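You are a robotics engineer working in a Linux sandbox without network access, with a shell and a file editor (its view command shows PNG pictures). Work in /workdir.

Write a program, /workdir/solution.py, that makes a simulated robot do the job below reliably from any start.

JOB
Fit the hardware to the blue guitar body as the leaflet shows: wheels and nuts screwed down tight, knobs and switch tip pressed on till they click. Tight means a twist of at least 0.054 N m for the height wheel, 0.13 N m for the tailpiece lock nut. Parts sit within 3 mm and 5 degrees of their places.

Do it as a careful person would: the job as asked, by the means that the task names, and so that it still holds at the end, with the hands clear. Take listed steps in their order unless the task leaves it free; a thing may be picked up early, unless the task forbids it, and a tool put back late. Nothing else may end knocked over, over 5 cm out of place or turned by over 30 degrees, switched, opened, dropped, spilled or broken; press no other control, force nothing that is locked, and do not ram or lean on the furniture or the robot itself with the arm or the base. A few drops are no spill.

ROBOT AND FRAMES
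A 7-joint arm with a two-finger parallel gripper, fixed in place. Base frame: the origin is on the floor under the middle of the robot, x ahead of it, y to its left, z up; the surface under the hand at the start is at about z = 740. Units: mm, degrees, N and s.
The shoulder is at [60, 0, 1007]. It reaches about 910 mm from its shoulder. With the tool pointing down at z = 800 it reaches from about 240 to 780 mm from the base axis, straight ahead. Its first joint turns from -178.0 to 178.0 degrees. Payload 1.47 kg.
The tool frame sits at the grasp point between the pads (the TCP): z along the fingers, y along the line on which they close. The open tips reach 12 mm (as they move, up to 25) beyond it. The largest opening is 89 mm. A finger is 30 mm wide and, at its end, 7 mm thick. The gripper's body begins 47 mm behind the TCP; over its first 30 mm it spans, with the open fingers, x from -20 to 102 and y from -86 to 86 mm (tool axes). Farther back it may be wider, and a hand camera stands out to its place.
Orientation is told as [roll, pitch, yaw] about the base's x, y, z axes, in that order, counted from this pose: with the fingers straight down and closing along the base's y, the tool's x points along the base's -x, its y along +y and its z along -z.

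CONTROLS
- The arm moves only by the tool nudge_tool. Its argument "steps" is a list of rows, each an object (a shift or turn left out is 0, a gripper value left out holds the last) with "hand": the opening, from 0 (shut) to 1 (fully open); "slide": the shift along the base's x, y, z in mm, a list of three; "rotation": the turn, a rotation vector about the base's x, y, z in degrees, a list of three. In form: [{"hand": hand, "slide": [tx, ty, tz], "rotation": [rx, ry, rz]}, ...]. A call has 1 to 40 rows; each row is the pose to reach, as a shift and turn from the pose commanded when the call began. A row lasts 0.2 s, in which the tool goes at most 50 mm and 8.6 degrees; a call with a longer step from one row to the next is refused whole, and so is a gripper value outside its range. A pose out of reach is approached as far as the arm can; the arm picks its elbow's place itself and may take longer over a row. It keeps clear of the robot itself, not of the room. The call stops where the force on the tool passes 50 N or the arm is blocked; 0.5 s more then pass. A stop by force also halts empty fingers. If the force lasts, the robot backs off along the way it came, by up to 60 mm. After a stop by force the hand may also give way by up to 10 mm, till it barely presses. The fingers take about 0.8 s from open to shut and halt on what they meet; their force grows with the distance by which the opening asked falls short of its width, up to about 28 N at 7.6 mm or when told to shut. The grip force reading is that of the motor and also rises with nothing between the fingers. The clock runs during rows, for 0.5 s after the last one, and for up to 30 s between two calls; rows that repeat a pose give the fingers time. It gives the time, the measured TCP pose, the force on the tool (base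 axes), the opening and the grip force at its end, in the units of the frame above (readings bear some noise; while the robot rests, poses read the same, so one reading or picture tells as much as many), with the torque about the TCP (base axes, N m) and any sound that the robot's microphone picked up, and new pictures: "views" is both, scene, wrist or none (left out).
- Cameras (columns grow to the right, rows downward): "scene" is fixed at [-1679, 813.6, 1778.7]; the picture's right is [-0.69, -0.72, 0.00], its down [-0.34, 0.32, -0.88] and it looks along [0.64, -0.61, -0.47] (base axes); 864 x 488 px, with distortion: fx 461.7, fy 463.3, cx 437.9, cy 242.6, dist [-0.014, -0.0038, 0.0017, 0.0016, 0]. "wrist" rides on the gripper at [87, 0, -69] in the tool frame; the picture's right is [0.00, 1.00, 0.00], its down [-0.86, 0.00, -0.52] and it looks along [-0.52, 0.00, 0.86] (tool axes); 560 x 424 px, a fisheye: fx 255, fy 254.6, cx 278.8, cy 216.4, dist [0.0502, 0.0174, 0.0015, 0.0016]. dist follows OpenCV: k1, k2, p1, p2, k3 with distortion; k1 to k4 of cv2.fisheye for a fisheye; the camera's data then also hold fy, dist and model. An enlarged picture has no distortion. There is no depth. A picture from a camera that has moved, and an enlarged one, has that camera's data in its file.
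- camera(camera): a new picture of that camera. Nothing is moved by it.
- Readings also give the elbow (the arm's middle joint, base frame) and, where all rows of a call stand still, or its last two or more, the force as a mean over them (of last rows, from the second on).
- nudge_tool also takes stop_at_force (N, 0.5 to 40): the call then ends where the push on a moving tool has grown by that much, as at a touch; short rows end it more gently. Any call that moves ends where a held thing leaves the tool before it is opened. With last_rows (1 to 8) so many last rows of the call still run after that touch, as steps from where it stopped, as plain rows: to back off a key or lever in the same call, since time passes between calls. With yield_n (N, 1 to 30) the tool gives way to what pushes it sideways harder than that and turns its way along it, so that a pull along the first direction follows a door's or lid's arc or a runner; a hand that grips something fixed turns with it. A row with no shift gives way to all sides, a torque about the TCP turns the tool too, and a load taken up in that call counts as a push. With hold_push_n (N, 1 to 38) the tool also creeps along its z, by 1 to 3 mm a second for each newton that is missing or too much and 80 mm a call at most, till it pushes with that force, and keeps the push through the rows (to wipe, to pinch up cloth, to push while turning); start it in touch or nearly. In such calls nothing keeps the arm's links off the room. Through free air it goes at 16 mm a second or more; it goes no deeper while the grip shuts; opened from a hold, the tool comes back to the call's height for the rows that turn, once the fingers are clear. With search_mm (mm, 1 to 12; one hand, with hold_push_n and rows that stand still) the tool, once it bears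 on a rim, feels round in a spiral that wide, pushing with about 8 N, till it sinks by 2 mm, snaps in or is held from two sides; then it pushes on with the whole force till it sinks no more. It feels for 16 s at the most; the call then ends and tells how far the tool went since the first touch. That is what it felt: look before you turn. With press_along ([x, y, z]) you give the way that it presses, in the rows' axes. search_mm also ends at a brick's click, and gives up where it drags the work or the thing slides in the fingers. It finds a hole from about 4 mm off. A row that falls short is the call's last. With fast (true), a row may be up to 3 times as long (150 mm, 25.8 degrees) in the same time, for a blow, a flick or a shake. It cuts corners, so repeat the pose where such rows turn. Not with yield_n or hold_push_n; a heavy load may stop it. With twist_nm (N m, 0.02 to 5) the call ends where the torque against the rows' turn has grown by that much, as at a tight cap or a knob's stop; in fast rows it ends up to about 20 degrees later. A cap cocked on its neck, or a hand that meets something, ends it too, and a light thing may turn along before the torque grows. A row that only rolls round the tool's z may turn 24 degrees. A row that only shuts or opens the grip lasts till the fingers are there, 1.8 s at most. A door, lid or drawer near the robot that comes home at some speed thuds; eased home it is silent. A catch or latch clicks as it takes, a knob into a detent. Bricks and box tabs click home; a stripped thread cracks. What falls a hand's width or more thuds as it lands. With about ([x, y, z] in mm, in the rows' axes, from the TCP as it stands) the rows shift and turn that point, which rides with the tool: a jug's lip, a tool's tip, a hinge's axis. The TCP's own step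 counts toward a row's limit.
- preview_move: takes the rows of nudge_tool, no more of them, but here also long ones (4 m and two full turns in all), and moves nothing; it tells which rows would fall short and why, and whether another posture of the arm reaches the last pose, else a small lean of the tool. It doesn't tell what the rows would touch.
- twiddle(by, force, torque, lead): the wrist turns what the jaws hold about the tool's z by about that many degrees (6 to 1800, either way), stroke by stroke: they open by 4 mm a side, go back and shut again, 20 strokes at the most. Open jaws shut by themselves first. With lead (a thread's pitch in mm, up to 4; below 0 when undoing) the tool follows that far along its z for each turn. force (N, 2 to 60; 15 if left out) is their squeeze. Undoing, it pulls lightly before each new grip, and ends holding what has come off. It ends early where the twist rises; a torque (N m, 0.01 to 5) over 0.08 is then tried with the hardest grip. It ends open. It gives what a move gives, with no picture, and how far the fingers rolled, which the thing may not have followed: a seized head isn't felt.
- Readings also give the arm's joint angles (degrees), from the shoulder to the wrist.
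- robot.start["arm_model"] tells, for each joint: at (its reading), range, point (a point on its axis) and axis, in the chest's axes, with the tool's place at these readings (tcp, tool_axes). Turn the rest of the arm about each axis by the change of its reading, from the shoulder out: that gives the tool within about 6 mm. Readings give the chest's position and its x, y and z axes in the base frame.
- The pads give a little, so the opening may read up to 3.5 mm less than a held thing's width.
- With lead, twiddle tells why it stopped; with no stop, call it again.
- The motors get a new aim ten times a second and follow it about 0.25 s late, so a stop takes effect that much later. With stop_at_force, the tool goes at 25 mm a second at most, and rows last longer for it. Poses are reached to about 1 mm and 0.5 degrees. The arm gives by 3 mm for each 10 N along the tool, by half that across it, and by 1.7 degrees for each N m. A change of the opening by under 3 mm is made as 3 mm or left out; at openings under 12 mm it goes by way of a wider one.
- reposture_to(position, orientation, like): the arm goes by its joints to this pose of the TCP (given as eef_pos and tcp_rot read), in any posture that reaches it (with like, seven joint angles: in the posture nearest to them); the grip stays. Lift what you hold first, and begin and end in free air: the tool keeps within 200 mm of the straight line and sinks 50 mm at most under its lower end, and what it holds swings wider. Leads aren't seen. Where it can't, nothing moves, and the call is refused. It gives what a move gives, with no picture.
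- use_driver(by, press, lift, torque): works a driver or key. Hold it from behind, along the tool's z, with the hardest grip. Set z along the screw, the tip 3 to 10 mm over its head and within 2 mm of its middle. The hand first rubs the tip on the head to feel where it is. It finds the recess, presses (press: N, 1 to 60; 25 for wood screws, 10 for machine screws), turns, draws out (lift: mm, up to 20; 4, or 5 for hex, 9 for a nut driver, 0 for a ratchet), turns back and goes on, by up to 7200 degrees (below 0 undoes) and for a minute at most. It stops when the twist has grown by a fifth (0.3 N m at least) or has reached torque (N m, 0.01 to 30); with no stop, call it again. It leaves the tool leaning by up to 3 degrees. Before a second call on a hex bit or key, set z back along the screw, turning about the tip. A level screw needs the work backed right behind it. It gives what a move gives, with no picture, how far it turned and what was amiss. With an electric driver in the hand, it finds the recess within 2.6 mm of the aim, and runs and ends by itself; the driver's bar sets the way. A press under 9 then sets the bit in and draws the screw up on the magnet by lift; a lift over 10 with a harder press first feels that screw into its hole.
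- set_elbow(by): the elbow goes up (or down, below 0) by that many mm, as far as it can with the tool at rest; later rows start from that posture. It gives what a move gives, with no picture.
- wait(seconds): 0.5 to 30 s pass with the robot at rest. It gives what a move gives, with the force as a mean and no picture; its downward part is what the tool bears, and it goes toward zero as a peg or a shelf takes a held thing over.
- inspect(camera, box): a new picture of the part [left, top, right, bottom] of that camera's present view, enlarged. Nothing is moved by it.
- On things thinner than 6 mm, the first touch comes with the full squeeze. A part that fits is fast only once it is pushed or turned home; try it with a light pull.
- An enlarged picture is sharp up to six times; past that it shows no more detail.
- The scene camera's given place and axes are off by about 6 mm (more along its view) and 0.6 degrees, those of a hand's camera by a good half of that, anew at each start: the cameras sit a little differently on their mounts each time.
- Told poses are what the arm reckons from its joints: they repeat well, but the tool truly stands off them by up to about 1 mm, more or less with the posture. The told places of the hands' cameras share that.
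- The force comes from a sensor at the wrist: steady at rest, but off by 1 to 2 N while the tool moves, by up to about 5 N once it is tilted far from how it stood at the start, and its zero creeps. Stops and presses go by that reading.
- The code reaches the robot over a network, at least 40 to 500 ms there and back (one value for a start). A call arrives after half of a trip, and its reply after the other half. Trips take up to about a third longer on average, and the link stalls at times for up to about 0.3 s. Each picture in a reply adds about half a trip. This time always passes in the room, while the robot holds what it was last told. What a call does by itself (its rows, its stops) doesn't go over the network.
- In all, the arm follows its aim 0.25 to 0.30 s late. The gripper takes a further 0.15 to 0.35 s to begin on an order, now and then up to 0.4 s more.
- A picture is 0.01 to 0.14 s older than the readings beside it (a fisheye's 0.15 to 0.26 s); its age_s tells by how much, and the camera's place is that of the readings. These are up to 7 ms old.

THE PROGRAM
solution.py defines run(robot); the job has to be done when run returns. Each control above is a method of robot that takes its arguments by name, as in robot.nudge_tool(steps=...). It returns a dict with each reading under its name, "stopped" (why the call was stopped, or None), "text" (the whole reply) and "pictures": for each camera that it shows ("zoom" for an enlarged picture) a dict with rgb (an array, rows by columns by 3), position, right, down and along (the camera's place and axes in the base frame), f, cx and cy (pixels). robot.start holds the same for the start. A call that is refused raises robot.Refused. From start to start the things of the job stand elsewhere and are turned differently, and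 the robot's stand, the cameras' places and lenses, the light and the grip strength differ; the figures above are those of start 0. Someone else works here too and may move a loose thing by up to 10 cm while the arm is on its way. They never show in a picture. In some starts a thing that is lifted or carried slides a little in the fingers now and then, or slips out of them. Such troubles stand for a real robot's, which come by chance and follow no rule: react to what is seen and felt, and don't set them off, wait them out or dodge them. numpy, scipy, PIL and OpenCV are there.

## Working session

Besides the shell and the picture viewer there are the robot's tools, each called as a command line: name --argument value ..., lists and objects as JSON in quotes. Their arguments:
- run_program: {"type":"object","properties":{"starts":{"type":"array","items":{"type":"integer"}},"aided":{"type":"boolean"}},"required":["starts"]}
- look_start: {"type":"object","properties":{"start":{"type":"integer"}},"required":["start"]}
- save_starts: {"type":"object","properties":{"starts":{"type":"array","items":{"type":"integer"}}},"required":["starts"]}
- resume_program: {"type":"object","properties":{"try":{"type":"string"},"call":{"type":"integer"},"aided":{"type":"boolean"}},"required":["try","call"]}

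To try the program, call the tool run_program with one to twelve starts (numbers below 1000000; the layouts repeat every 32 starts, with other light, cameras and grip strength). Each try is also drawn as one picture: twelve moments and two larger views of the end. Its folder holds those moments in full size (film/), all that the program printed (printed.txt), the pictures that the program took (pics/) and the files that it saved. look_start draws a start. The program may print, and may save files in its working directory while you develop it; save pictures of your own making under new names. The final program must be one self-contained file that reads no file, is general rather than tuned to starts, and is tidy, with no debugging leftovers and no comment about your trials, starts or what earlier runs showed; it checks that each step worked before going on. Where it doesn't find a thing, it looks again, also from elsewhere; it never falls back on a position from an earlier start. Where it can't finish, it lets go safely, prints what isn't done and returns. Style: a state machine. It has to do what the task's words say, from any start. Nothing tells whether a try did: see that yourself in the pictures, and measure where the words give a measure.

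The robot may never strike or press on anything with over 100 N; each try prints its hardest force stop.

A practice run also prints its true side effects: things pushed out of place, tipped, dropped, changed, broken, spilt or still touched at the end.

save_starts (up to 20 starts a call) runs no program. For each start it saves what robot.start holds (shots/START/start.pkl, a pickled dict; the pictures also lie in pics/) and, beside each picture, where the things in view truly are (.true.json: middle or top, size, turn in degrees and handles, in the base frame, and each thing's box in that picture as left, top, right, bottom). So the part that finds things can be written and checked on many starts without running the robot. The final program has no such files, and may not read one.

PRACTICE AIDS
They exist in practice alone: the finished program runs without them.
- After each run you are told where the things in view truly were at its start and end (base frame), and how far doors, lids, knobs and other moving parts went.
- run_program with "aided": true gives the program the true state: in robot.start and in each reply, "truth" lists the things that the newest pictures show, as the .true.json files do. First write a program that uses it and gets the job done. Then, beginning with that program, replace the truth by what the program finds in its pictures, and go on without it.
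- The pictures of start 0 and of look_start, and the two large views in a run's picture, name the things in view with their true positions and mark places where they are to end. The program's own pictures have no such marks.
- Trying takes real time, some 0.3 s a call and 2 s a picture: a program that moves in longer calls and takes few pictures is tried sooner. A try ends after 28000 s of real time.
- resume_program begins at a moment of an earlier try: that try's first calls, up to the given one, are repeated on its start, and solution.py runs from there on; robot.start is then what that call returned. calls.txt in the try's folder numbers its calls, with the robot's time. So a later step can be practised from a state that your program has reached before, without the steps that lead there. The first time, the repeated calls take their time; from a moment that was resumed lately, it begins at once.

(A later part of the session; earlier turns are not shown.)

run_program --starts '[48,49,50,51,52,53,270,268,265,262,258,266]' --aided true

```text
start 48: the program ran to its end; ended at 2627 s after 949 calls; force stops 0; side effects: none; picture: runs/045_start48/film.png
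truly, at the start (base frame, mm): gold humbucker middle [622.0, 414.0, 766.0], turned 162.0 degrees; pickup ring middle [486.0, 440.0, 764.0], turned -90.0 degrees; black humbucker middle [333.0, 322.0, 766.0], turned 11.0 degrees; pickup ring middle [486.0, 360.0, 764.0], turned -90.0 degrees; saddle bridge middle [340.0, 421.0, 760.0], turned -116.0 degrees; tailpiece middle [408.0, 504.0, 745.0], turned -94.0 degrees; tailpiece spacer middle [418.0, -240.0, 765.0], turned -90.0 degrees; tailpiece spacer middle [418.0, -295.0, 765.0], turned -90.0 degrees; switch ring middle [386.0, -365.0, 762.0], turned -90.0 degrees; height wheel middle [361.0, -240.0, 764.0], turned -90.0 degrees; tailpiece lock nut middle [302.0, -213.0, 745.0], turned -170.0 degrees; height wheel middle [361.0, -295.0, 764.0], turned -90.0 degrees; tailpiece lock nut middle [294.0, -304.0, 745.0], turned -70.0 degrees; amber speed knob middle [659.0, -300.0, 760.0], turned 8.0 degrees; amber speed knob middle [499.0, -223.0, 760.0], turned -179.0 degrees; black speed knob middle [648.0, -203.0, 760.0], turned -60.0 degrees
truly, at the end (base frame, mm): gold humbucker middle [486.0, 127.0, 794.0], turned 90.0 degrees; pickup ring middle [487.0, 127.0, 800.0], turned -90.0 degrees; black humbucker middle [485.0, 25.0, 794.0], turned -90.0 degrees; pickup ring middle [485.0, 25.0, 800.0], turned -91.0 degrees; saddle bridge middle [485.0, -20.0, 811.0], turned -90.0 degrees; tailpiece middle [485.0, -63.0, 810.0], turned -91.0 degrees; tailpiece spacer middle [526.0, -64.0, 801.0], turned -116.0 degrees; switch ring middle [570.0, 147.0, 798.0], turned -38.0 degrees; height wheel middle [522.0, -19.0, 801.0], turned -84.0 degrees; tailpiece lock nut middle [526.0, -63.0, 821.0], turned 152.0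 degrees; height wheel middle [448.0, -19.0, 801.0], turned -66.0 degrees; tailpiece lock nut middle [444.0, -63.0, 821.0], turned -103.0 degrees; amber speed knob middle [397.0, -35.0, 806.0], turned 7.0 degrees; amber speed knob middle [409.0, -87.0, 806.0], turned -108.0 degrees; black speed knob middle [373.0, -117.0, 806.0], turned -1.0 degrees; black speed knob middle [357.0, -65.0, 806.0], turned -157.0 degrees
Trouble in PICK: the hand did not come away freely (stopped in row 9: the held thing left the tool; the commanded pose is now the measured one)
Trouble in HOVER: the arm did not get where it was sent (stopped in row 8: the held thing left the tool; the commanded pose is now the measured one)
Trouble in PICK: the hand did not come away freely (stopped in row 13: the held thing left the tool; the commanded pose is now the measured one)
Trouble in HOVER: the arm did not get where it was sent (stopped in row 5: the held thing left the tool; the commanded pose is now the measured one)

start 49: the program ran to its end; ended at 2239 s after 862 calls; force stops 0; side effects: none; picture: runs/045_start49/film.png
truly, at the start (base frame, mm): gold humbucker middle [192.0, 730.0, 766.0], turned 103.0 degrees; pickup ring middle [103.0, 584.0, 764.0], turned -45.0 degrees; black humbucker middle [306.0, 581.0, 766.0], turned -54.0 degrees; pickup ring middle [160.0, 528.0, 764.0], turned -45.0 degrees; saddle bridge middle [61.0, 503.0, 760.0], turned -157.0 degrees; tailpiece middle [-42.0, 534.0, 745.0], turned -38.0 degrees; tailpiece spacer middle [536.0, 55.0, 765.0], turned -45.0 degrees; tailpiece spacer middle [575.0, 16.0, 765.0], turned -45.0 degrees; switch ring middle [602.0, -56.0, 762.0], turned -45.0 degrees; height wheel middle [496.0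, 15.0, 764.0], turned -45.0 degrees; tailpiece lock nut middle [457.0, 21.0, 758.0], turned 52.0 degrees; height wheel middle [535.0, -24.0, 764.0], turned -45.0 degrees; tailpiece lock nut middle [368.0, 55.0, 745.0], turned -99.0 degrees; amber speed knob middle [598.0, 137.0, 760.0], turned 14.0 degrees; amber speed knob middle [469.0, -21.0, 760.0], turned 155.0 degrees; black speed knob middle [681.0, 108.0, 760.0], turned 21.0 degrees
truly, at the end (base frame, mm): gold humbucker middle [324.0, 363.0, 794.0], turned 135.0 degrees; pickup ring middle [324.0, 362.0, 800.0], turned -45.0 degrees; black humbucker middle [397.0, 291.0, 794.0], turned -45.0 degrees; pickup ring middle [398.0, 291.0, 800.0], turned 134.0 degrees; saddle bridge middle [428.0, 259.0, 811.0], turned 135.0 degrees; tailpiece middle [459.0, 229.0, 810.0], turned -45.0 degrees; tailpiece spacer middle [489.0, 257.0, 801.0], turned -47.0 degrees; tailpiece spacer middle [430.0, 200.0, 801.0], turned -41.0 degrees; switch ring middle [370.0, 437.0, 798.0], turned 5.0 degrees; height wheel middle [454.0, 286.0, 801.0], turned -40.0 degrees; tailpiece lock nut middle [488.0, 258.0, 821.0], turned 38.0 degrees; height wheel middle [402.0, 233.0, 801.0], turned -96.0 degrees; tailpiece lock nut middle [430.0, 200.0, 821.0], turned -157.0 degrees; amber speed knob middle [422.0, 158.0, 806.0], turned 54.0 degrees; amber speed knob middle [377.0, 186.0, 806.0], turned -148.0 degrees; black speed knob middle [370.0, 137.0, 806.0], turned 62.0 degrees
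Trouble in HOVER: the arm did not get where it was sent (stopped in row 10: the held thing left the tool; the commanded pose is now the measured one)
Trouble in PICK: the hand did not come away freely (stopped in row 9: the held thing left the tool; the commanded pose is now the measured one)
Trouble in HOVER: the arm did not get where it was sent (stopped in row 10: the held thing left the tool; the commanded pose is now the measured one)

start 50: the program ran to its end; ended at 2469 s after 915 calls; force stops 0; side effects: none; picture: runs/045_start50/film.png
truly, at the start (base frame, mm): gold humbucker middle [219.0, 663.0, 766.0], turned 56.0 degrees; pickup ring middle [174.0, 584.0, 764.0], turned -45.0 degrees; black humbucker middle [303.0, 586.0, 766.0], turned 65.0 degrees; pickup ring middle [231.0, 527.0, 764.0], turned -45.0 degrees; saddle bridge middle [37.0, 479.0, 760.0], turned -166.0 degrees; tailpiece middle [142.0, 453.0, 758.0], turned -45.0 degrees; tailpiece spacer middle [607.0, 55.0, 765.0], turned -45.0 degrees; tailpiece spacer middle [646.0, 16.0, 765.0], turned -45.0 degrees; switch ring middle [672.0, -56.0, 762.0], turned -45.0 degrees; height wheel middle [566.0, 15.0, 764.0], turned -45.0 degrees; tailpiece lock nut middle [753.0, 240.0, 758.0], turned -48.0 degrees; height wheel middle [605.0, -24.0, 764.0], turned -45.0 degrees; tailpiece lock nut middle [793.0, 188.0, 758.0], turned -124.0 degrees; amber speed knob middle [677.0, 81.0, 760.0], turned -45.0 degrees; amber speed knob middle [643.0, 108.0, 760.0], turned -141.0 degrees; black speed knob middle [740.0, 188.0, 760.0], turned -45.0 degrees
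truly, at the end (base frame, mm): gold humbucker middle [395.0, 363.0, 794.0], turned -45.0 degrees; pickup ring middle [396.0, 364.0, 800.0], turned -45.0 degrees; black humbucker middle [468.0, 291.0, 794.0], turned -46.0 degrees; pickup ring middle [468.0, 291.0, 800.0], turned -46.0 degrees; saddle bridge middle [498.0, 260.0, 811.0], turned 135.0 degrees; tailpiece middle [530.0, 229.0, 810.0], turned -46.0 degrees; tailpiece spacer middle [559.0, 257.0, 801.0], turned -57.0 degrees; tailpiece spacer middle [501.0, 200.0, 801.0], turned -54.0 degrees; switch ring middle [440.0, 436.0, 798.0], turned -9.0 degrees; height wheel middle [525.0, 286.0, 801.0], turned -43.0 degrees; tailpiece lock nut middle [559.0, 257.0, 821.0], turned -33.0 degrees; height wheel middle [473.0, 233.0, 801.0], turned -41.0 degrees; tailpiece lock nut middle [501.0, 200.0, 821.0], turned -167.0 degrees; amber speed knob middle [493.0, 158.0, 806.0], turned -59.0 degrees; amber speed knob middle [448.0, 186.0, 806.0], turned -155.0 degrees; black speed knob middle [489.0, 111.0, 806.0], turned -21.0 degrees
The switch tip does not sit at its place

start 51: the program ran to its end; ended at 2840 s after 843 calls; force stops 0; side effects: none; picture: runs/045_start51/film.png
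truly, at the start (base frame, mm): gold humbucker middle [611.0, 429.0, 766.0], turned -154.0 degrees; pickup ring middle [486.0, 390.0, 764.0], turned -90.0 degrees; black humbucker middle [492.0, 236.0, 766.0], turned 113.0 degrees; pickup ring middle [486.0, 310.0, 764.0], turned -90.0 degrees; saddle bridge middle [386.0, 421.0, 760.0], turned -153.0 degrees; tailpiece middle [325.0, 324.0, 758.0], turned -17.0 degrees; tailpiece spacer middle [418.0, -290.0, 765.0], turned -90.0 degrees; tailpiece spacer middle [418.0, -345.0, 765.0], turned -90.0 degrees; switch ring middle [386.0, -415.0, 762.0], turned -90.0 degrees; height wheel middle [361.0, -290.0, 764.0], turned -90.0 degrees; height wheel middle [361.0, -345.0, 764.0], turned -90.0 degrees; amber speed knob middle [526.0, -325.0, 760.0], turned 43.0 degrees; amber speed knob middle [672.0, -203.0, 753.0], turned 106.0 degrees; black speed knob middle [593.0, -309.0, 760.0], turned -36.0 degrees; black speed knob middle [638.0, -345.0, 760.0], turned -97.0 degrees; switch tip middle [508.0, -402.0, 758.0], turned 129.0 degrees
truly, at the end (base frame, mm): gold humbucker middle [486.0, 78.0, 794.0], turned -90.0 degrees; pickup ring middle [465.0, 166.0, 756.0], turned 108.0 degrees; black humbucker middle [486.0, -25.0, 794.0], turned 90.0 degrees; pickup ring middle [486.0, 69.0, 806.0], turned -90.0 degrees; saddle bridge middle [486.0, -69.0, 811.0], turned 90.0 degrees; tailpiece middle [486.0, -113.0, 810.0], turned -91.0 degrees; tailpiece spacer middle [527.0, -113.0, 801.0], turned -53.0 degrees; tailpiece spacer middle [445.0, -112.0, 801.0], turned -103.0 degrees; switch ring middle [386.0, -415.0, 762.0], turned -90.0 degrees; height wheel middle [523.0, -69.0, 801.0], turned -116.0 degrees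; tailpiece lock nut middle [445.0, -113.0, 821.0], turned -58.0 degrees; height wheel middle [449.0, -69.0, 801.0], turned -84.0 degrees; tailpiece lock nut middle [527.0, -113.0, 821.0], turned 40.0 degrees; amber speed knob middle [526.0, -325.0, 760.0], turned 43.0 degrees; amber speed knob middle [672.0, -203.0, 753.0], turned 107.0 degrees; black speed knob middle [593.0, -309.0, 760.0], turned -36.0 degrees
Trouble in HOVER: the arm did not get where it was sent (stopped in row 21: the held thing left the tool; the commanded pose is now the measured one)
Trouble in HOVER: the arm did not get where it was sent (stopped in row 24: the held thing left the tool; the commanded pose is now the measured one)
Trouble in PLAN: there is no room to take the pickup ring
Trouble in PLAN: there is no room to take the pickup ring
Trouble in PLAN: there is no room to take the pickup ring
Trouble in PLAN: there is no room to take the pickup ring
Trouble in PLAN: there is no room to take the pickup ring
Trouble in PLAN: there is no room to take the pickup ring
Not done: the pickup ring at (11, 0) on the body
Not done: the pickup ring at (-91, 0) on the body
Not done: the amber knob at (71, -88) on the body
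Not done: the amber knob at (123, -76) on the body
Not done: the black knob at (101, -128) on the body
Not done: the black knob at (153, -112) on the body
Not done: the switch ring at (-111, 84) on the body
Not done: the switch tip at (-111, 84) on the body

start 52: the program ran to its end; ended at 2629 s after 994 calls; force stops 0; side effects: none; picture: runs/045_start52/film.png
truly, at the start (base frame, mm): gold humbucker middle [644.0, 393.0, 766.0], turned -144.0 degrees; pickup ring middle [486.0, 390.0, 764.0], turned -90.0 degrees; black humbucker middle [625.0, 291.0, 766.0], turned -140.0 degrees; pickup ring middle [486.0, 310.0, 764.0], turned -90.0 degrees; saddle bridge middle [316.0, 386.0, 760.0], turned -165.0 degrees; tailpiece middle [371.0, 320.0, 758.0], turned -90.0 degrees; tailpiece spacer middle [418.0, -290.0, 765.0], turned -90.0 degrees; tailpiece spacer middle [418.0, -345.0, 765.0], turned -90.0 degrees; switch ring middle [386.0, -415.0, 762.0], turned -90.0 degrees; height wheel middle [361.0, -290.0, 764.0], turned -90.0 degrees; tailpiece lock nut middle [467.0, -337.0, 758.0], turned -15.0 degrees; height wheel middle [361.0, -345.0, 764.0], turned -90.0 degrees; tailpiece lock nut middle [554.0, -297.0, 758.0], turned 99.0 degrees; amber speed knob middle [301.0, -327.0, 753.0], turned -156.0 degrees; amber speed knob middle [561.0, -255.0, 760.0], turned -106.0 degrees; black speed knob middle [672.0, -356.0, 753.0], turned -107.0 degrees
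truly, at the end (base frame, mm): gold humbucker middle [486.0, 77.0, 794.0], turned -90.0 degrees; pickup ring middle [487.0, 77.0, 800.0], turned -90.0 degrees; black humbucker middle [486.0, -25.0, 794.0], turned -90.0 degrees; pickup ring middle [486.0, -24.0, 800.0], turned -90.0 degrees; saddle bridge middle [487.0, -69.0, 811.0], turned -90.0 degrees; tailpiece middle [486.0, -112.0, 810.0], turned -90.0 degrees; switch ring middle [571.0, 97.0, 798.0], turned -53.0 degrees; height wheel middle [523.0, -69.0, 801.0], turned -87.0 degrees; tailpiece lock nut middle [527.0, -113.0, 821.0], turned -71.0 degrees; height wheel middle [449.0, -69.0, 801.0], turned 49.0 degrees; tailpiece lock nut middle [445.0, -113.0, 821.0], turned 72.0 degrees; amber speed knob middle [410.0, -137.0, 806.0], turned -167.0 degrees; amber speed knob middle [398.0, -85.0, 806.0], turned -11.0 degrees; black speed knob middle [374.0, -167.0, 806.0], turned 157.0 degrees; black speed knob middle [358.0, -115.0, 806.0], turned 140.0 degrees; switch tip middle [570.0, 97.0, 817.0], turned -168.0 degrees
Trouble in HOVER: the arm did not get where it was sent (stopped in row 8: the held thing left the tool; the commanded pose is now the measured one)
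Trouble in PICK: the hand did not come away freely (stopped in row 8: the held thing left the tool; the commanded pose is now the measured one)
Trouble in HOVER: the arm did not get where it was sent (stopped in row 7: the held thing left the tool; the commanded pose is now the measured one)
Trouble in PICK: the hand did not come away freely (stopped in row 7: the held thing left the tool; the commanded pose is now the measured one)
Trouble in HOVER: the arm did not get where it was sent (stopped in row 13: the held thing left the tool; the commanded pose is now the measured one)

start 53: the program ran to its end; ended at 2514 s after 890 calls; force stops 0; side effects: none; picture: runs/045_start53/film.png
truly, at the start (base frame, mm): gold humbucker middle [132.0, 622.0, 766.0], turned 129.0 degrees; pickup ring middle [174.0, 725.0, 764.0], turned -45.0 degrees; black humbucker middle [331.0, 738.0, 766.0], turned 141.0 degrees; pickup ring middle [231.0, 669.0, 764.0], turned -45.0 degrees; saddle bridge middle [47.0, 679.0, 756.0], turned -86.0 degrees; tailpiece middle [85.0, 571.0, 758.0], turned 37.0 degrees; tailpiece spacer middle [607.0, 197.0, 765.0], turned -45.0 degrees; switch ring middle [672.0, 86.0, 762.0], turned -45.0 degrees; tailpiece lock nut middle [520.0, 109.0, 748.0], turned -54.0 degrees; amber speed knob middle [783.0, 308.0, 760.0], turned 156.0 degrees; black speed knob middle [741.0, 362.0, 760.0], turned -7.0 degrees; black speed knob middle [639.0, 281.0, 760.0], turned 52.0 degrees; guitar body middle [460.0, 438.0, 788.0], turned -45.0 degrees; body work board middle [460.0, 439.0, 752.0], turned -45.0 degrees
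truly, at the end (base frame, mm): gold humbucker middle [395.0, 505.0, 794.0], turned 135.0 degrees; pickup ring middle [395.0, 505.0, 800.0], turned -45.0 degrees; black humbucker middle [467.0, 433.0, 794.0], turned 135.0 degrees; pickup ring middle [467.0, 433.0, 800.0], turned -45.0 degrees; saddle bridge middle [498.0, 401.0, 811.0], turned -45.0 degrees; tailpiece middle [529.0, 371.0, 810.0], turned -45.0 degrees; tailpiece spacer middle [559.0, 399.0, 801.0], turned -59.0 degrees; tailpiece spacer middle [501.0, 341.0, 801.0], turned -59.0 degrees; switch ring middle [441.0, 578.0, 798.0], turned -26.0 degrees; height wheel middle [525.0, 427.0, 801.0], turned -45.0 degrees; tailpiece lock nut middle [559.0, 399.0, 821.0], turned -34.0 degrees; height wheel middle [472.0, 375.0, 801.0], turned -38.0 degrees; tailpiece lock nut middle [501.0, 341.0, 821.0], turned 32.0 degrees; amber speed knob middle [448.0, 328.0, 806.0], turned 141.0 degrees; amber speed knob middle [493.0, 299.0, 806.0], turned -148.0 degrees; black speed knob middle [489.0, 253.0, 806.0], turned 28.0 degrees

start 270: the program ran to its end; ended at 2590 s after 985 calls; force stops 0; side effects: none; picture: runs/045_start270/film.png
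truly, at the start (base frame, mm): gold humbucker middle [645.0, 405.0, 761.0], turned -77.0 degrees; pickup ring middle [486.0, 340.0, 764.0], turned -90.0 degrees; black humbucker middle [596.0, 190.0, 766.0], turned -53.0 degrees; pickup ring middle [486.0, 260.0, 764.0], turned -90.0 degrees; saddle bridge middle [337.0, 395.0, 757.0], turned -48.0 degrees; tailpiece middle [371.0, 270.0, 758.0], turned -90.0 degrees; tailpiece spacer middle [418.0, -340.0, 765.0], turned -90.0 degrees; tailpiece spacer middle [418.0, -395.0, 765.0], turned -90.0 degrees; switch ring middle [386.0, -465.0, 762.0], turned -90.0 degrees; height wheel middle [361.0, -340.0, 764.0], turned -90.0 degrees; tailpiece lock nut middle [299.0, -165.0, 748.0], turned -93.0 degrees; height wheel middle [361.0, -395.0, 764.0], turned -90.0 degrees; tailpiece lock nut middle [559.0, -392.0, 758.0], turned -108.0 degrees; amber speed knob middle [677.0, -292.0, 747.0], turned 106.0 degrees; amber speed knob middle [322.0, -354.0, 760.0], turned -160.0 degrees; black speed knob middle [516.0, -383.0, 760.0], turned 26.0 degrees
truly, at the end (base frame, mm): gold humbucker middle [487.0, 27.0, 794.0], turned 90.0 degrees; pickup ring middle [487.0, 28.0, 800.0], turned -90.0 degrees; black humbucker middle [487.0, -75.0, 794.0], turned -90.0 degrees; pickup ring middle [487.0, -76.0, 800.0], turned -90.0 degrees; saddle bridge middle [486.0, -120.0, 811.0], turned -90.0 degrees; tailpiece middle [486.0, -163.0, 810.0], turned -90.0 degrees; tailpiece spacer middle [527.0, -163.0, 801.0], turned -81.0 degrees; switch ring middle [570.0, 47.0, 798.0], turned -53.0 degrees; height wheel middle [449.0, -119.0, 801.0], turned -3.0 degrees; tailpiece lock nut middle [445.0, -163.0, 821.0], turned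 -24.0 degrees; height wheel middle [523.0, -119.0, 801.0], turned -43.0 degrees; tailpiece lock nut middle [527.0, -163.0, 821.0], turned -85.0 degrees; amber speed knob middle [398.0, -135.0, 806.0], turned -69.0 degrees; amber speed knob middle [410.0, -187.0, 806.0], turned -105.0 degrees; black speed knob middle [374.0, -217.0, 806.0], turned 99.0 degrees; black speed knob middle [358.0, -165.0, 806.0], turned 23.0 degrees
Trouble in HOVER: the arm did not get where it was sent (stopped in row 14: the held thing left the tool; the commanded pose is now the measured one)
Trouble in PICK: the hand did not come away freely (stopped in row 10: the held thing left the tool; the commanded pose is now the measured one)
Trouble in HOVER: the arm did not get where it was sent (stopped in row 7: the held thing left the tool; the commanded pose is now the measured one)
Trouble in PICK: the hand did not come away freely (stopped in row 11: the held thing left the tool; the commanded pose is now the measured one)
Trouble in HOVER: the arm did not get where it was sent (stopped in row 4: the held thing left the tool; the commanded pose is now the measured one)

start 268: the program ran to its end; ended at 2055 s after 745 calls; force stops 0; side effects: none; picture: runs/045_start268/film.png
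truly, at the start (base frame, mm): gold humbucker middle [527.0, 368.0, 766.0], turned -156.0 degrees; pickup ring middle [436.0, 340.0, 764.0], turned -90.0 degrees; black humbucker middle [551.0, 260.0, 766.0], turned -90.0 degrees; pickup ring middle [436.0, 260.0, 764.0], turned -90.0 degrees; saddle bridge middle [319.0, 354.0, 760.0], turned 31.0 degrees; tailpiece middle [321.0, 270.0, 758.0], turned -90.0 degrees; tailpiece spacer middle [368.0, -340.0, 765.0], turned -90.0 degrees; tailpiece spacer middle [368.0, -395.0, 765.0], turned -90.0 degrees; switch ring middle [336.0, -465.0, 762.0], turned -90.0 degrees; height wheel middle [311.0, -340.0, 764.0], turned -90.0 degrees; tailpiece lock nut middle [326.0, -305.0, 758.0], turned 107.0 degrees; height wheel middle [311.0, -395.0, 764.0], turned -90.0 degrees; tailpiece lock nut middle [437.0, -385.0, 758.0], turned -40.0 degrees; amber speed knob middle [274.0, -402.0, 760.0], turned -1.0 degrees; amber speed knob middle [407.0, -332.0, 760.0], turned -46.0 degrees; black speed knob middle [455.0, -315.0, 760.0], turned -117.0 degrees
truly, at the end (base frame, mm): gold humbucker middle [436.0, 27.0, 794.0], turned -90.0 degrees; pickup ring middle [436.0, 27.0, 800.0], turned -90.0 degrees; black humbucker middle [436.0, -75.0, 794.0], turned -90.0 degrees; pickup ring middle [436.0, -75.0, 800.0], turned -90.0 degrees; saddle bridge middle [436.0, -120.0, 811.0], turned -90.0 degrees; tailpiece middle [436.0, -162.0, 810.0], turned -90.0 degrees; tailpiece spacer middle [477.0, -163.0, 801.0], turned -84.0 degrees; switch ring middle [520.0, 47.0, 798.0], turned -39.0 degrees; height wheel middle [473.0, -119.0, 801.0], turned -82.0 degrees; tailpiece lock nut middle [395.0, -163.0, 821.0], turned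 61.0 degrees; height wheel middle [399.0, -119.0, 801.0], turned -81.0 degrees; tailpiece lock nut middle [477.0, -163.0, 821.0], turned -71.0 degrees; amber speed knob middle [348.0, -135.0, 806.0], turned 20.0 degrees; amber speed knob middle [360.0, -187.0, 806.0], turned -10.0 degrees; black speed knob middle [324.0, -217.0, 806.0], turned -63.0 degrees; black speed knob middle [308.0, -165.0, 806.0], turned 48.0 degrees

start 265: the program ran to its end; ended at 2568 s after 854 calls; force stops 0; side effects: none; picture: runs/045_start265/film.png
truly, at the start (base frame, mm): gold humbucker middle [633.0, 501.0, 766.0], turned 73.0 degrees; pickup ring middle [486.0, 490.0, 764.0], turned -90.0 degrees; black humbucker middle [613.0, 364.0, 766.0], turned -109.0 degrees; pickup ring middle [486.0, 410.0, 764.0], turned -90.0 degrees; saddle bridge middle [530.0, 575.0, 746.0], turned 122.0 degrees; tailpiece middle [371.0, 420.0, 758.0], turned -90.0 degrees; tailpiece spacer middle [418.0, -190.0, 765.0], turned -90.0 degrees; tailpiece spacer middle [418.0, -245.0, 765.0], turned -90.0 degrees; switch ring middle [386.0, -315.0, 762.0], turned -90.0 degrees; height wheel middle [361.0, -190.0, 764.0], turned -90.0 degrees; height wheel middle [361.0, -245.0, 764.0], turned -90.0 degrees; tailpiece lock nut middle [316.0, -246.0, 758.0], turned 99.0 degrees; amber speed knob middle [691.0, -208.0, 747.0], turned -167.0 degrees; amber speed knob middle [645.0, -160.0, 760.0], turned -167.0 degrees; black speed knob middle [457.0, -229.0, 760.0], turned -151.0 degrees; black speed knob middle [341.0, -154.0, 760.0], turned -177.0 degrees
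truly, at the end (base frame, mm): gold humbucker middle [486.0, 177.0, 794.0], turned 90.0 degrees; pickup ring middle [486.0, 178.0, 800.0], turned -90.0 degrees; black humbucker middle [486.0, 75.0, 794.0], turned -90.0 degrees; pickup ring middle [486.0, 75.0, 800.0], turned -91.0 degrees; saddle bridge middle [485.0, 31.0, 811.0], turned -90.0 degrees; tailpiece middle [485.0, -13.0, 810.0], turned -90.0 degrees; tailpiece spacer middle [526.0, -13.0, 801.0], turned -100.0 degrees; switch ring middle [570.0, 197.0, 798.0], turned -72.0 degrees; height wheel middle [522.0, 31.0, 801.0], turned -65.0 degrees; tailpiece lock nut middle [526.0, -13.0, 821.0], turned 56.0 degrees; height wheel middle [448.0, 31.0, 801.0], turned -67.0 degrees; tailpiece lock nut middle [444.0, -13.0, 821.0], turned 112.0 degrees; amber speed knob middle [409.0, -37.0, 806.0], turned -72.0 degrees; amber speed knob middle [397.0, 15.0, 806.0], turned -127.0 degrees; black speed knob middle [357.0, -15.0, 806.0], turned -96.0 degrees; black speed knob middle [373.0, -67.0, 806.0], turned -139.0 degrees

start 262: the program ran to its end; ended at 2473 s after 865 calls; force stops 0; side effects: none; picture: runs/045_start262/film.png
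truly, at the start (base frame, mm): gold humbucker middle [220.0, 630.0, 766.0], turned -45.0 degrees; pickup ring middle [139.0, 549.0, 764.0], turned -45.0 degrees; black humbucker middle [350.0, 544.0, 766.0], turned 133.0 degrees; pickup ring middle [195.0, 492.0, 764.0], turned -45.0 degrees; tailpiece middle [37.0, 486.0, 758.0], turned -2.0 degrees; switch ring middle [637.0, -91.0, 762.0], turned -45.0 degrees; height wheel middle [531.0, -21.0, 764.0], turned -45.0 degrees; tailpiece lock nut middle [438.0, -39.0, 745.0], turned -94.0 degrees; height wheel middle [570.0, -59.0, 764.0], turned -45.0 degrees; tailpiece lock nut middle [357.0, 41.0, 745.0], turned -66.0 degrees; amber speed knob middle [692.0, 126.0, 760.0], turned -78.0 degrees; amber speed knob middle [657.0, 12.0, 760.0], turned 68.0 degrees; black speed knob middle [682.0, 178.0, 760.0], turned -41.0 degrees; black speed knob middle [718.0, 240.0, 747.0], turned -61.0 degrees
truly, at the end (base frame, mm): gold humbucker middle [360.0, 327.0, 794.0], turned -45.0 degrees; pickup ring middle [360.0, 327.0, 800.0], turned -45.0 degrees; black humbucker middle [433.0, 256.0, 794.0], turned 135.0 degrees; pickup ring middle [433.0, 256.0, 800.0], turned -45.0 degrees; saddle bridge middle [464.0, 224.0, 811.0], turned -45.0 degrees; tailpiece middle [495.0, 193.0, 810.0], turned -46.0 degrees; tailpiece spacer middle [524.0, 222.0, 801.0], turned -54.0 degrees; tailpiece spacer middle [466.0, 164.0, 801.0], turned -57.0 degrees; switch ring middle [406.0, 401.0, 798.0], turned -9.0 degrees; height wheel middle [490.0, 250.0, 801.0], turned -37.0 degrees; tailpiece lock nut middle [523.0, 222.0, 821.0], turned -86.0 degrees; height wheel middle [437.0, 198.0, 801.0], turned -40.0 degrees; tailpiece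 lock nut middle [465.0, 164.0, 821.0], turned 179.0 degrees; amber speed knob middle [412.0, 151.0, 806.0], turned -53.0 degrees; amber speed knob middle [458.0, 122.0, 806.0], turned 110.0 degrees; black speed knob middle [405.0, 101.0, 806.0], turned -20.0 degrees

start 258: the program ran to its end; ended at 2539 s after 862 calls; force stops 0; side effects: none; picture: runs/045_start258/film.png
truly, at the start (base frame, mm): gold humbucker middle [73.0, 639.0, 763.0], turned 51.0 degrees; pickup ring middle [174.0, 655.0, 764.0], turned -45.0 degrees; black humbucker middle [344.0, 611.0, 766.0], turned 134.0 degrees; pickup ring middle [231.0, 598.0, 764.0], turned -45.0 degrees; saddle bridge middle [45.0, 556.0, 760.0], turned 121.0 degrees; tailpiece middle [285.0, 759.0, 758.0], turned -179.0 degrees; switch ring middle [672.0, 15.0, 762.0], turned -45.0 degrees; height wheel middle [566.0, 86.0, 764.0], turned -45.0 degrees; tailpiece lock nut middle [790.0, 261.0, 758.0], turned -106.0 degrees; height wheel middle [605.0, 47.0, 764.0], turned -45.0 degrees; tailpiece lock nut middle [738.0, 226.0, 758.0], turned 175.0 degrees; amber speed knob middle [749.0, 353.0, 747.0], turned 112.0 degrees; amber speed knob middle [667.0, 435.0, 747.0], turned 169.0 degrees; black speed knob middle [705.0, 269.0, 760.0], turned -102.0 degrees; black speed knob middle [701.0, 187.0, 760.0], turned -155.0 degrees; guitar body middle [460.0, 367.0, 788.0], turned -45.0 degrees
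truly, at the end (base frame, mm): gold humbucker middle [396.0, 434.0, 794.0], turned -45.0 degrees; pickup ring middle [396.0, 434.0, 800.0], turned -45.0 degrees; black humbucker middle [468.0, 362.0, 794.0], turned 135.0 degrees; pickup ring middle [468.0, 362.0, 800.0], turned -45.0 degrees; saddle bridge middle [499.0, 330.0, 811.0], turned 135.0 degrees; tailpiece middle [529.0, 299.0, 810.0], turned -45.0 degrees; tailpiece spacer middle [559.0, 328.0, 801.0], turned -9.0 degrees; tailpiece spacer middle [500.0, 270.0, 801.0], turned -44.0 degrees; switch ring middle [441.0, 507.0, 798.0], turned -9.0 degrees; height wheel middle [525.0, 356.0, 801.0], turned -39.0 degrees; tailpiece lock nut middle [500.0, 270.0, 821.0], turned -123.0 degrees; height wheel middle [472.0, 304.0, 801.0], turned -42.0 degrees; tailpiece lock nut middle [559.0, 328.0, 821.0], turned 136.0 degrees; amber speed knob middle [447.0, 257.0, 806.0], turned 132.0 degrees; amber speed knob middle [493.0, 228.0, 806.0], turned 121.0 degrees; black speed knob middle [440.0, 207.0, 806.0], turned -64.0 degrees
Trouble in INSERT: the arm did not get where it was sent (stopped in row 5: the held thing left the tool; the commanded pose is now the measured one)

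start 266: the program ran to its end; ended at 2686 s after 967 calls; force stops 0; side effects: none; picture: runs/045_start266/film.png
truly, at the start (base frame, mm): gold humbucker middle [585.0, 503.0, 762.0], turned 63.0 degrees; pickup ring middle [486.0, 440.0, 764.0], turned -90.0 degrees; black humbucker middle [601.0, 360.0, 766.0], turned -90.0 degrees; pickup ring middle [486.0, 360.0, 764.0], turned -90.0 degrees; saddle bridge middle [315.0, 493.0, 757.0], turned 61.0 degrees; tailpiece middle [345.0, 389.0, 758.0], turned 136.0 degrees; tailpiece spacer middle [418.0, -240.0, 765.0], turned -90.0 degrees; tailpiece spacer middle [418.0, -295.0, 765.0], turned -90.0 degrees; switch ring middle [386.0, -365.0, 762.0], turned -90.0 degrees; height wheel middle [361.0, -240.0, 764.0], turned -90.0 degrees; tailpiece lock nut middle [485.0, -285.0, 758.0], turned 44.0 degrees; height wheel middle [361.0, -295.0, 764.0], turned -90.0 degrees; tailpiece lock nut middle [326.0, -283.0, 758.0], turned -49.0 degrees; amber speed knob middle [300.0, -170.0, 753.0], turned 140.0 degrees; amber speed knob middle [657.0, -263.0, 760.0], turned 136.0 degrees; black speed knob middle [597.0, -294.0, 760.0], turned 113.0 degrees
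truly, at the end (base frame, mm): gold humbucker middle [486.0, 127.0, 794.0], turned 90.0 degrees; pickup ring middle [486.0, 128.0, 800.0], turned -90.0 degrees; black humbucker middle [486.0, 25.0, 794.0], turned -90.0 degrees; pickup ring middle [486.0, 25.0, 800.0], turned -90.0 degrees; saddle bridge middle [485.0, -19.0, 811.0], turned -90.0 degrees; tailpiece middle [485.0, -62.0, 810.0], turned 90.0 degrees; tailpiece spacer middle [526.0, -63.0, 801.0], turned -100.0 degrees; switch ring middle [570.0, 146.0, 798.0], turned -54.0 degrees; height wheel middle [522.0, -19.0, 801.0], turned -71.0 degrees; tailpiece lock nut middle [526.0, -63.0, 821.0], turned 6.0 degrees; height wheel middle [448.0, -19.0, 801.0], turned -82.0 degrees; tailpiece lock nut middle [444.0, -63.0, 821.0], turned -64.0 degrees; amber speed knob middle [409.0, -87.0, 806.0], turned -175.0 degrees; amber speed knob middle [397.0, -35.0, 806.0], turned -170.0 degrees; black speed knob middle [357.0, -65.0, 806.0], turned 154.0 degrees; black speed knob middle [373.0, -117.0, 806.0], turned 74.0 degrees
The switch tip does not sit at its place
```

```bash
cd /workdir && ./lg2 045_start51 700 | tail -45
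```

```text
[160 454s] PICK spacer | bg [ 0.11 -0.16 -0. ] 0.89 93.60 | short -0.45 -0.45 gripped 12.90 of 13.00 F [ 0.4 0.4 -0.2] lean 0.00 moved [0.1 0. 0.2] |
[167 473s] HOVER spacer | in hand [0.7 0.15 0. ] 0.78 free [ 1.07 0.16 -0.38] 0.28 true [-0.3 1. -0.1] 1 | place [ 0.1 0.38 -0. ] 0.80 80.40 | poke (0, 0) off [-0.34 -0.09] touch 24.87 [ 0.5 -0.1 0.2] push 22.47 [ 0.6 0. -0.4] | lowered 0.17 room 21.50 [0.2 0.1 0.4] |
[178 500s] CHECK spacer | check 0.77 3 seat [0.5 0.19 0.14] 0.32 0 | plan [330.6 -68. 11.9] T0 true [-0. -1. -0.5] 0 | way 0 |
[194 526s] PICK spacer | bg [-0.16 -0.12 -0. ] 0.89 93.60 | short -0.05 -0.05 gripped 12.90 of 13.00 F [ 0.2 0. -0.1] lean 0.00 moved [0. 0. 0.] |
[200 545s] HOVER spacer | in hand [0.74 0.08 0. ] 0.75 free [ 1.02 0.16 -0.3 ] 0.33 true [-0.6 0.5 0.4] 1 | place [ 0.02 0.1 -0. ] 0.89 80.40 | poke (0, 0) off [-0.28 0.03] touch 22.51 [0.5 0.5 0.1] | lowered -0.09 room 22.50 [0.3 0.3 0.1] |
[211 571s] CHECK spacer | check 0.74 3 seat [-0.26 -0.08 -0.04] 0.22 0 | plan [ 275.5 -125.2 11.5] T0 true [ 0.1 -1.1 -1.1] 0 | way 0 |
[226 597s] PICK height wheel | bg [ 0.07 -0.12 0. ] 0.70 103.00 | short -0.21 -0.21 gripped 17.90 of 17.70 F [0.6 0.1 0. ] lean 0.00 moved [0. 0. 0.1] |
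[232 615s] HOVER height wheel | in hand [0.74 0.17 0. ] 0.79 free [ 1.03 0.16 -0.22] 0.32 true [-0.2 0.9 0. ] 1 | place [-0.09 -0.26 0. ] 0.88 60.50 | poke (0, 0) off [-0.01 0.48] touch 15.98 [0.5 0.2 0. ] | lowered 2.48 room 14.50 [ 0. 0.2 -1.4] |
[239 633s] SCREW height wheel | twiddle 3.00 2.50 None 1050.00 147.50 | twiddle 1.15 0.46 TQ 378.00 -8.80 | yaw (-112.0, 797.0) pull 0.00 0.00 [np.float64(0.24), np.float64(0.2), np.float64(0.12), np.float64(0.09), np.float64(0.01), np.float64(-0.06), np.float64(0.18), np.fl | yaw (-116.0, 797.0)[258 765s] CHECK height wheel | check 0.59 3 seat [-0.2 -0.04 -0.24] 0.87 0 | plan [ 330.4 -124.8 11.5] T0 true [-0.3 -1.2 -1.1] 0 | way 0 |
[272 790s] PICK height wheel | bg [-0.13 -0.02 0. ] 0.73 103.00 | short 0.39 0.39 gripped 17.90 of 17.70 F [0.5 0.4 0. ] lean 0.00 moved [0.1 0. 0.1] |
[279 811s] HOVER height wheel | in hand [0.39 0.03 0. ] 0.77 free [0.34 0.04 0.06] 0.64 true [-0.4 1.1 -0. ] 3 | place [-0.03 -0.04 0. ] 0.88 60.50 | poke (0, 0) off [-0.21 -0.12] touch 15.72 [ 0.6 0.6 -0.1] | lowered 2.12 room 15.50 [0.9 1.1 0.2] |
[285 828s] SCREW height wheel | twiddle 3.00 2.50 None 1050.00 150.00 | twiddle 1.15 0.46 TQ 373.00 -18.90 | yaw (-74.0, 797.0) pull 0.00 -0.01 [np.float64(0.1), np.float64(0.3), np.float64(0.23), np.float64(0.17), np.float64(0.12), np.float64(0.07), np.float64(-0.01), np.flo | yaw (-84.0, 797.0)[304 960s] CHECK height wheel | check 0.61 3 seat [ 0.03 -0.23 -0.21] 0.65 0 | plan [-338.6 -161.6 5.4] T0 true [ 0.5 -1.2 -1.2] 0 | way 0 |
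[311 970s] PICK tailpiece | bg [ 0.1 0.03 -0. ] 0.67 386.00 | short -0.31 -0.31 gripped 17.90 of 17.80 F [ 1.2 0.6 -0.3] lean 0.00 moved [-0.2 0. 0. ] |
[317 992s] HOVER tailpiece | in hand [-0.31 -0.04 -0. ] 0.61 free [-0.4 -0.09 0.02] 0.06 true [ 0.2 0.9 -0.4] 0 | place [ 0.11 0.06 -0. ] 0.72 105.00 | poke (0, 0) off [-0.03 0. ] touch 22.38 [ 0.7 0.9 -0.7] | lowered 7.88 room 15.50 [0.9 0.5 0.9] |
[327 1018s] CHECK tailpiece | check 0.76 3 seat [-0.08 -0.18 0.49] 0.59 0.00 | plan [-435.4 -100.8 6.5] T0 true [ 0.7 -1. -0.4] 0 | way 0 |
[335 1034s] PICK bridge | bg [0.05 0.32 0. ] 0.65 496.80 | short 0.05 0.05 gripped 12.90 of 12.80 F [ 0.8 0.5 -0.1] lean 0.00 moved [0.1 0. 0.1] |
[343 1061s] HOVER bridge | in hand [-0.38 0.1 0. ] 0.64 free [-0.72 0.12 0.38] 0.17 true [-0.1 1.6 -0.1] 0 | place [ 0.03 -0.29 0. ] 0.88 77.50 | poke (0, 0) off [0.02 0.04] touch 15.43 [ 0.9 0.6 -0.4] | lowered 7.03 room 9.50 [0.9 0.9 1.7] |
[352 1086s] CHECK bridge | check 0.69 3 seat [ 0.22 -0.17 -0.21] 0.22 0.07 | plan [240.3 -8.1 5.6] T0 true [ 0. -1.3 -1.2] 0 | way 0 |
[359 1100s] PICK lock nut | bg [0.09 0.28 0. ] 0.70 163.50 | short 0.20 0.20 gripped 16.30 of 16.70 F [ 0.8 0.8 -0.1] lean 0.00 moved [0. 0. 0.2] |
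[365 1119s] HOVER lock nut | in hand [0.1 0.13 0. ] 0.71 free [-0. 0.13 0.19] -0.60 true [-0.6 1.3 -0.7] 1 | place [-0.28 0.27 0. ] 0.77 39.10 | poke (0, 0) off [ 0.14 -0.25] touch 25.27 [ 1.6 1.4 -1. ] push 24.38 [ 3.2 -1.5 -0.3] | lowered 24.38 room 6.50 [ 1.2 -0.2 0.1] |
[372 1135s] SCREW lock nut | twiddle 3.00 24.50 None 1060.00 155.50 | twiddle 3.00 21.56 None 1060.00 155.30 | twiddle 1.00 18.61 TQ 54.00 2.20 | yaw (49.0, 816.0) pull -0.01 -0.02 [np.float64(0.13), np.float64(0.21), np.float64(0.18), np.float64(0.2), np.float64(0.13), np.float64(0.11), np.float64(0.06), np.flo | yaw (40.0, 816.0)[393 1313s] CHECK lock nut | check 0.64 3 seat [-0.17 -0.2 0.22] 0.54 0 | plan [260.6 58. 5.6] T0 true [-0. -1. -1.2] 0 | way 0 |
[400 1324s] PICK lock nut | bg [-0.25 0.28 0. ] 0.66 159.50 | short -0.30 -0.30 gripped 16.70 of 16.70 F [1. 0.8 0.4] lean 0.00 moved [ 0.1 -0.1 0.2] |
[406 1344s] HOVER lock nut | in hand [0.23 0.1 0. ] 0.64 free [0.25 0.1 0.09] -0.63 true [-0.4 1.1 -0.4] 1 | place [0.31 0.04 0. ] 0.72 39.40 | poke (0, 0) off [-0.48 -0.14] touch 25.05 [ 0.9 1.5 -0.2] | lowered 25.05 room 6.50 [0.7 1.5 0.4] |
[414 1360s] SCREW lock nut | twiddle 3.00 24.50 None 1050.00 149.70 | twiddle 3.00 21.58 None 1050.00 149.20 | twiddle 1.00 18.67 TQ 83.00 101.40 | yaw (-50.0, 816.0) pull -0.02 -0.01 [np.float64(-0.05), np.float64(0.14), np.float64(0.19), np.float64(0.19), np.float64(0.18), np.float64(0.1), np.float64(0.06), np.f | yaw (-58.0, 816.0)[435 1542s] CHECK lock nut | check 0.65 3 seat [-0.1 -0.13 0.25] 0.69 0 | plan [-250.5 5.4 13. ] T0 true [ 0.5 -1.1 -0.8] 0 | way 0 |
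[442 1552s] PICK black humbucker | bg [-0.38 -0.17 -0. ] 0.83 611.20 | short 0.90 -0.40 gripped 38.00 of 37.90 F [ 0.2 0.5 -0.6] lean 0.00 moved [ 0. 0.2 -0.6] |
[449 1574s] HOVER black humbucker | in hand [0.31 0.05 0.01] 0.80 free [-0.11 0.07 0.39] -0.02 true [ 0.1 0.4 -0.6] 0 | place [-0.12 0.1 -0. ] 0.78 36.00 | poke (0, 0) off [ 0.39 -0.55] touch -1.14 [ 0.4 0.3 -1.4] push -4.04 [ 0.5 0.6 -1.8] | lowered -13.54 room 9.50 [ 0.6 0.8 -1.8] |
[458 1600s] CHECK black humbucker | check 0.93 3 seat [0.42 0.31 0.43] 0.26 0.06 | plan [-444. 124.3 12.9] T0 true [ 0.6 -1.5 -0.8] 0 | way 0 |
[465 1613s] PICK gold humbucker | bg [-0.14 -0.2 0.01] 0.81 576.00 | short 0.40 0.40 gripped 69.90 of 69.90 F [0. 0.6 2. ] lean 0.00 moved [ 0.1 -0.1 0.1] |
[472 1634s] HOVER gold humbucker | in hand [0.44 0.06 0.01] 0.68 free [0.03 0.02 0.69] -0.35 true [0.9 0.2 0.3] 0 | place [ 0.23 -0.07 -0. ] 0.89 59.00 | poke (0, 0) off [-0.33 0.08] touch -4.31 [ 0.5 0.4 -1.5] | lowered -15.41 room 11.50 [ 0.8 0.7 -0.6] |
[482 1662s] CHECK gold humbucker | check 0.90 3 seat [-0.1 0.26 0.26] 0.60 0.16 | plan [-324.6 -0.5 11.2] T0 true [ 0.4 -1.2 -1.1] 0 | way 0 |
[499 1692s] PICK pickup ring | bg [-0.26 -0.14 0. ] 0.70 544.00 | short 0.00 0.00 gripped 45.60 of 46.00 F [ 0.7 0.7 -0.3] lean 0.00 moved [0.1 0.1 0.2] |
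[505 1709s] HOVER pickup ring | !! 506 stopped in row 21: the held thing left the tool |*** Trouble in HOVER: the arm did not get where it was sent (stopped in row 21: the held thing left the tool) |
[506 1714s] RECOVER pickup ring |
[512 1726s] SEARCH pickup ring | plan [-404.5 -0.9 11.2] T0 true [ 0.6 -1.2 -1.1] 0 | way 0 |
[652 2214s] PICK pickup ring | bg [ 0.19 0.19 -0. ] 0.75 546.00 | short 0.50 0.50 gripped 45.60 of 46.00 F [ 0.6 0.4 -0.2] lean 0.00 moved [ 0.3 0.2 -0.5] |
[660 2257s] HOVER pickup ring | !! 661 stopped in row 24: the held thing left the tool |*** Trouble in HOVER: the arm did not get where it was sent (stopped in row 24: the held thing left the tool) |
[661 2263s] RECOVER pickup ring |
[668 2279s] SEARCH pickup ring | plan [-180. -21.2 3.3] T0 true [-0.2 -0.8 -1.1] 0 |*** Trouble in PLAN: there is no room to take the pickup ring |
[792 2724s] RECOVER pickup ring | plan [-179.9 -21.2 3.3] T0 true [-0.2 -0.7 -1.1] 0 |*** Trouble in PLAN: there is no room to take the pickup ring |
[801 2756s] RECOVER pickup ring | plan [-179.9 -20.9 3.3] T0 true [-0.4 -0.7 -1.1] 0 |*** Trouble in PLAN: there is no room to take the pickup ring |
[809 2772s] RECOVER pickup ring | plan [-179.9 -21.2 3.3] T0 true [-0.2 -0.7 -1.1] 0 |*** Trouble in PLAN: there is no room to take the pickup ring |
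[818 2789s] RECOVER pickup ring | plan [-180.1 -21.2 3.3] T0 true [-0.1 -0.9 -1.1] 0 |*** Trouble in PLAN: there is no room to take the pickup ring |
[827 2805s] RECOVER pickup ring | plan [-180.1 -21.1 3.3] T0 true [-0.3 -0.9 -1.1] 0 |*** Trouble in PLAN: there is no room to take the pickup ring |
[836 2824s] RECOVER pickup ring | plan [-180.1 -20.9 3.3] T0 true [-0.5 -0.9 -1.1] 0 |
[843 2839s] GIVE_UP pickup ring |*** Not done: the pickup ring at (11, 0) on the body |*** Not done: the pickup ring at (-91, 0) on the body |*** Not done: the amber knob at (71, -88) on the body |*** Not done: the amber knob at (123, -76) on the body |*** Not done: the black knob at (101, -128) on the body |*** Not done: the black knob at (153, -112) on the body |*** Not done: the switch ring at (-111, 84) on the body |*** Not done: the switch tip at (-111, 84) on the body |
```

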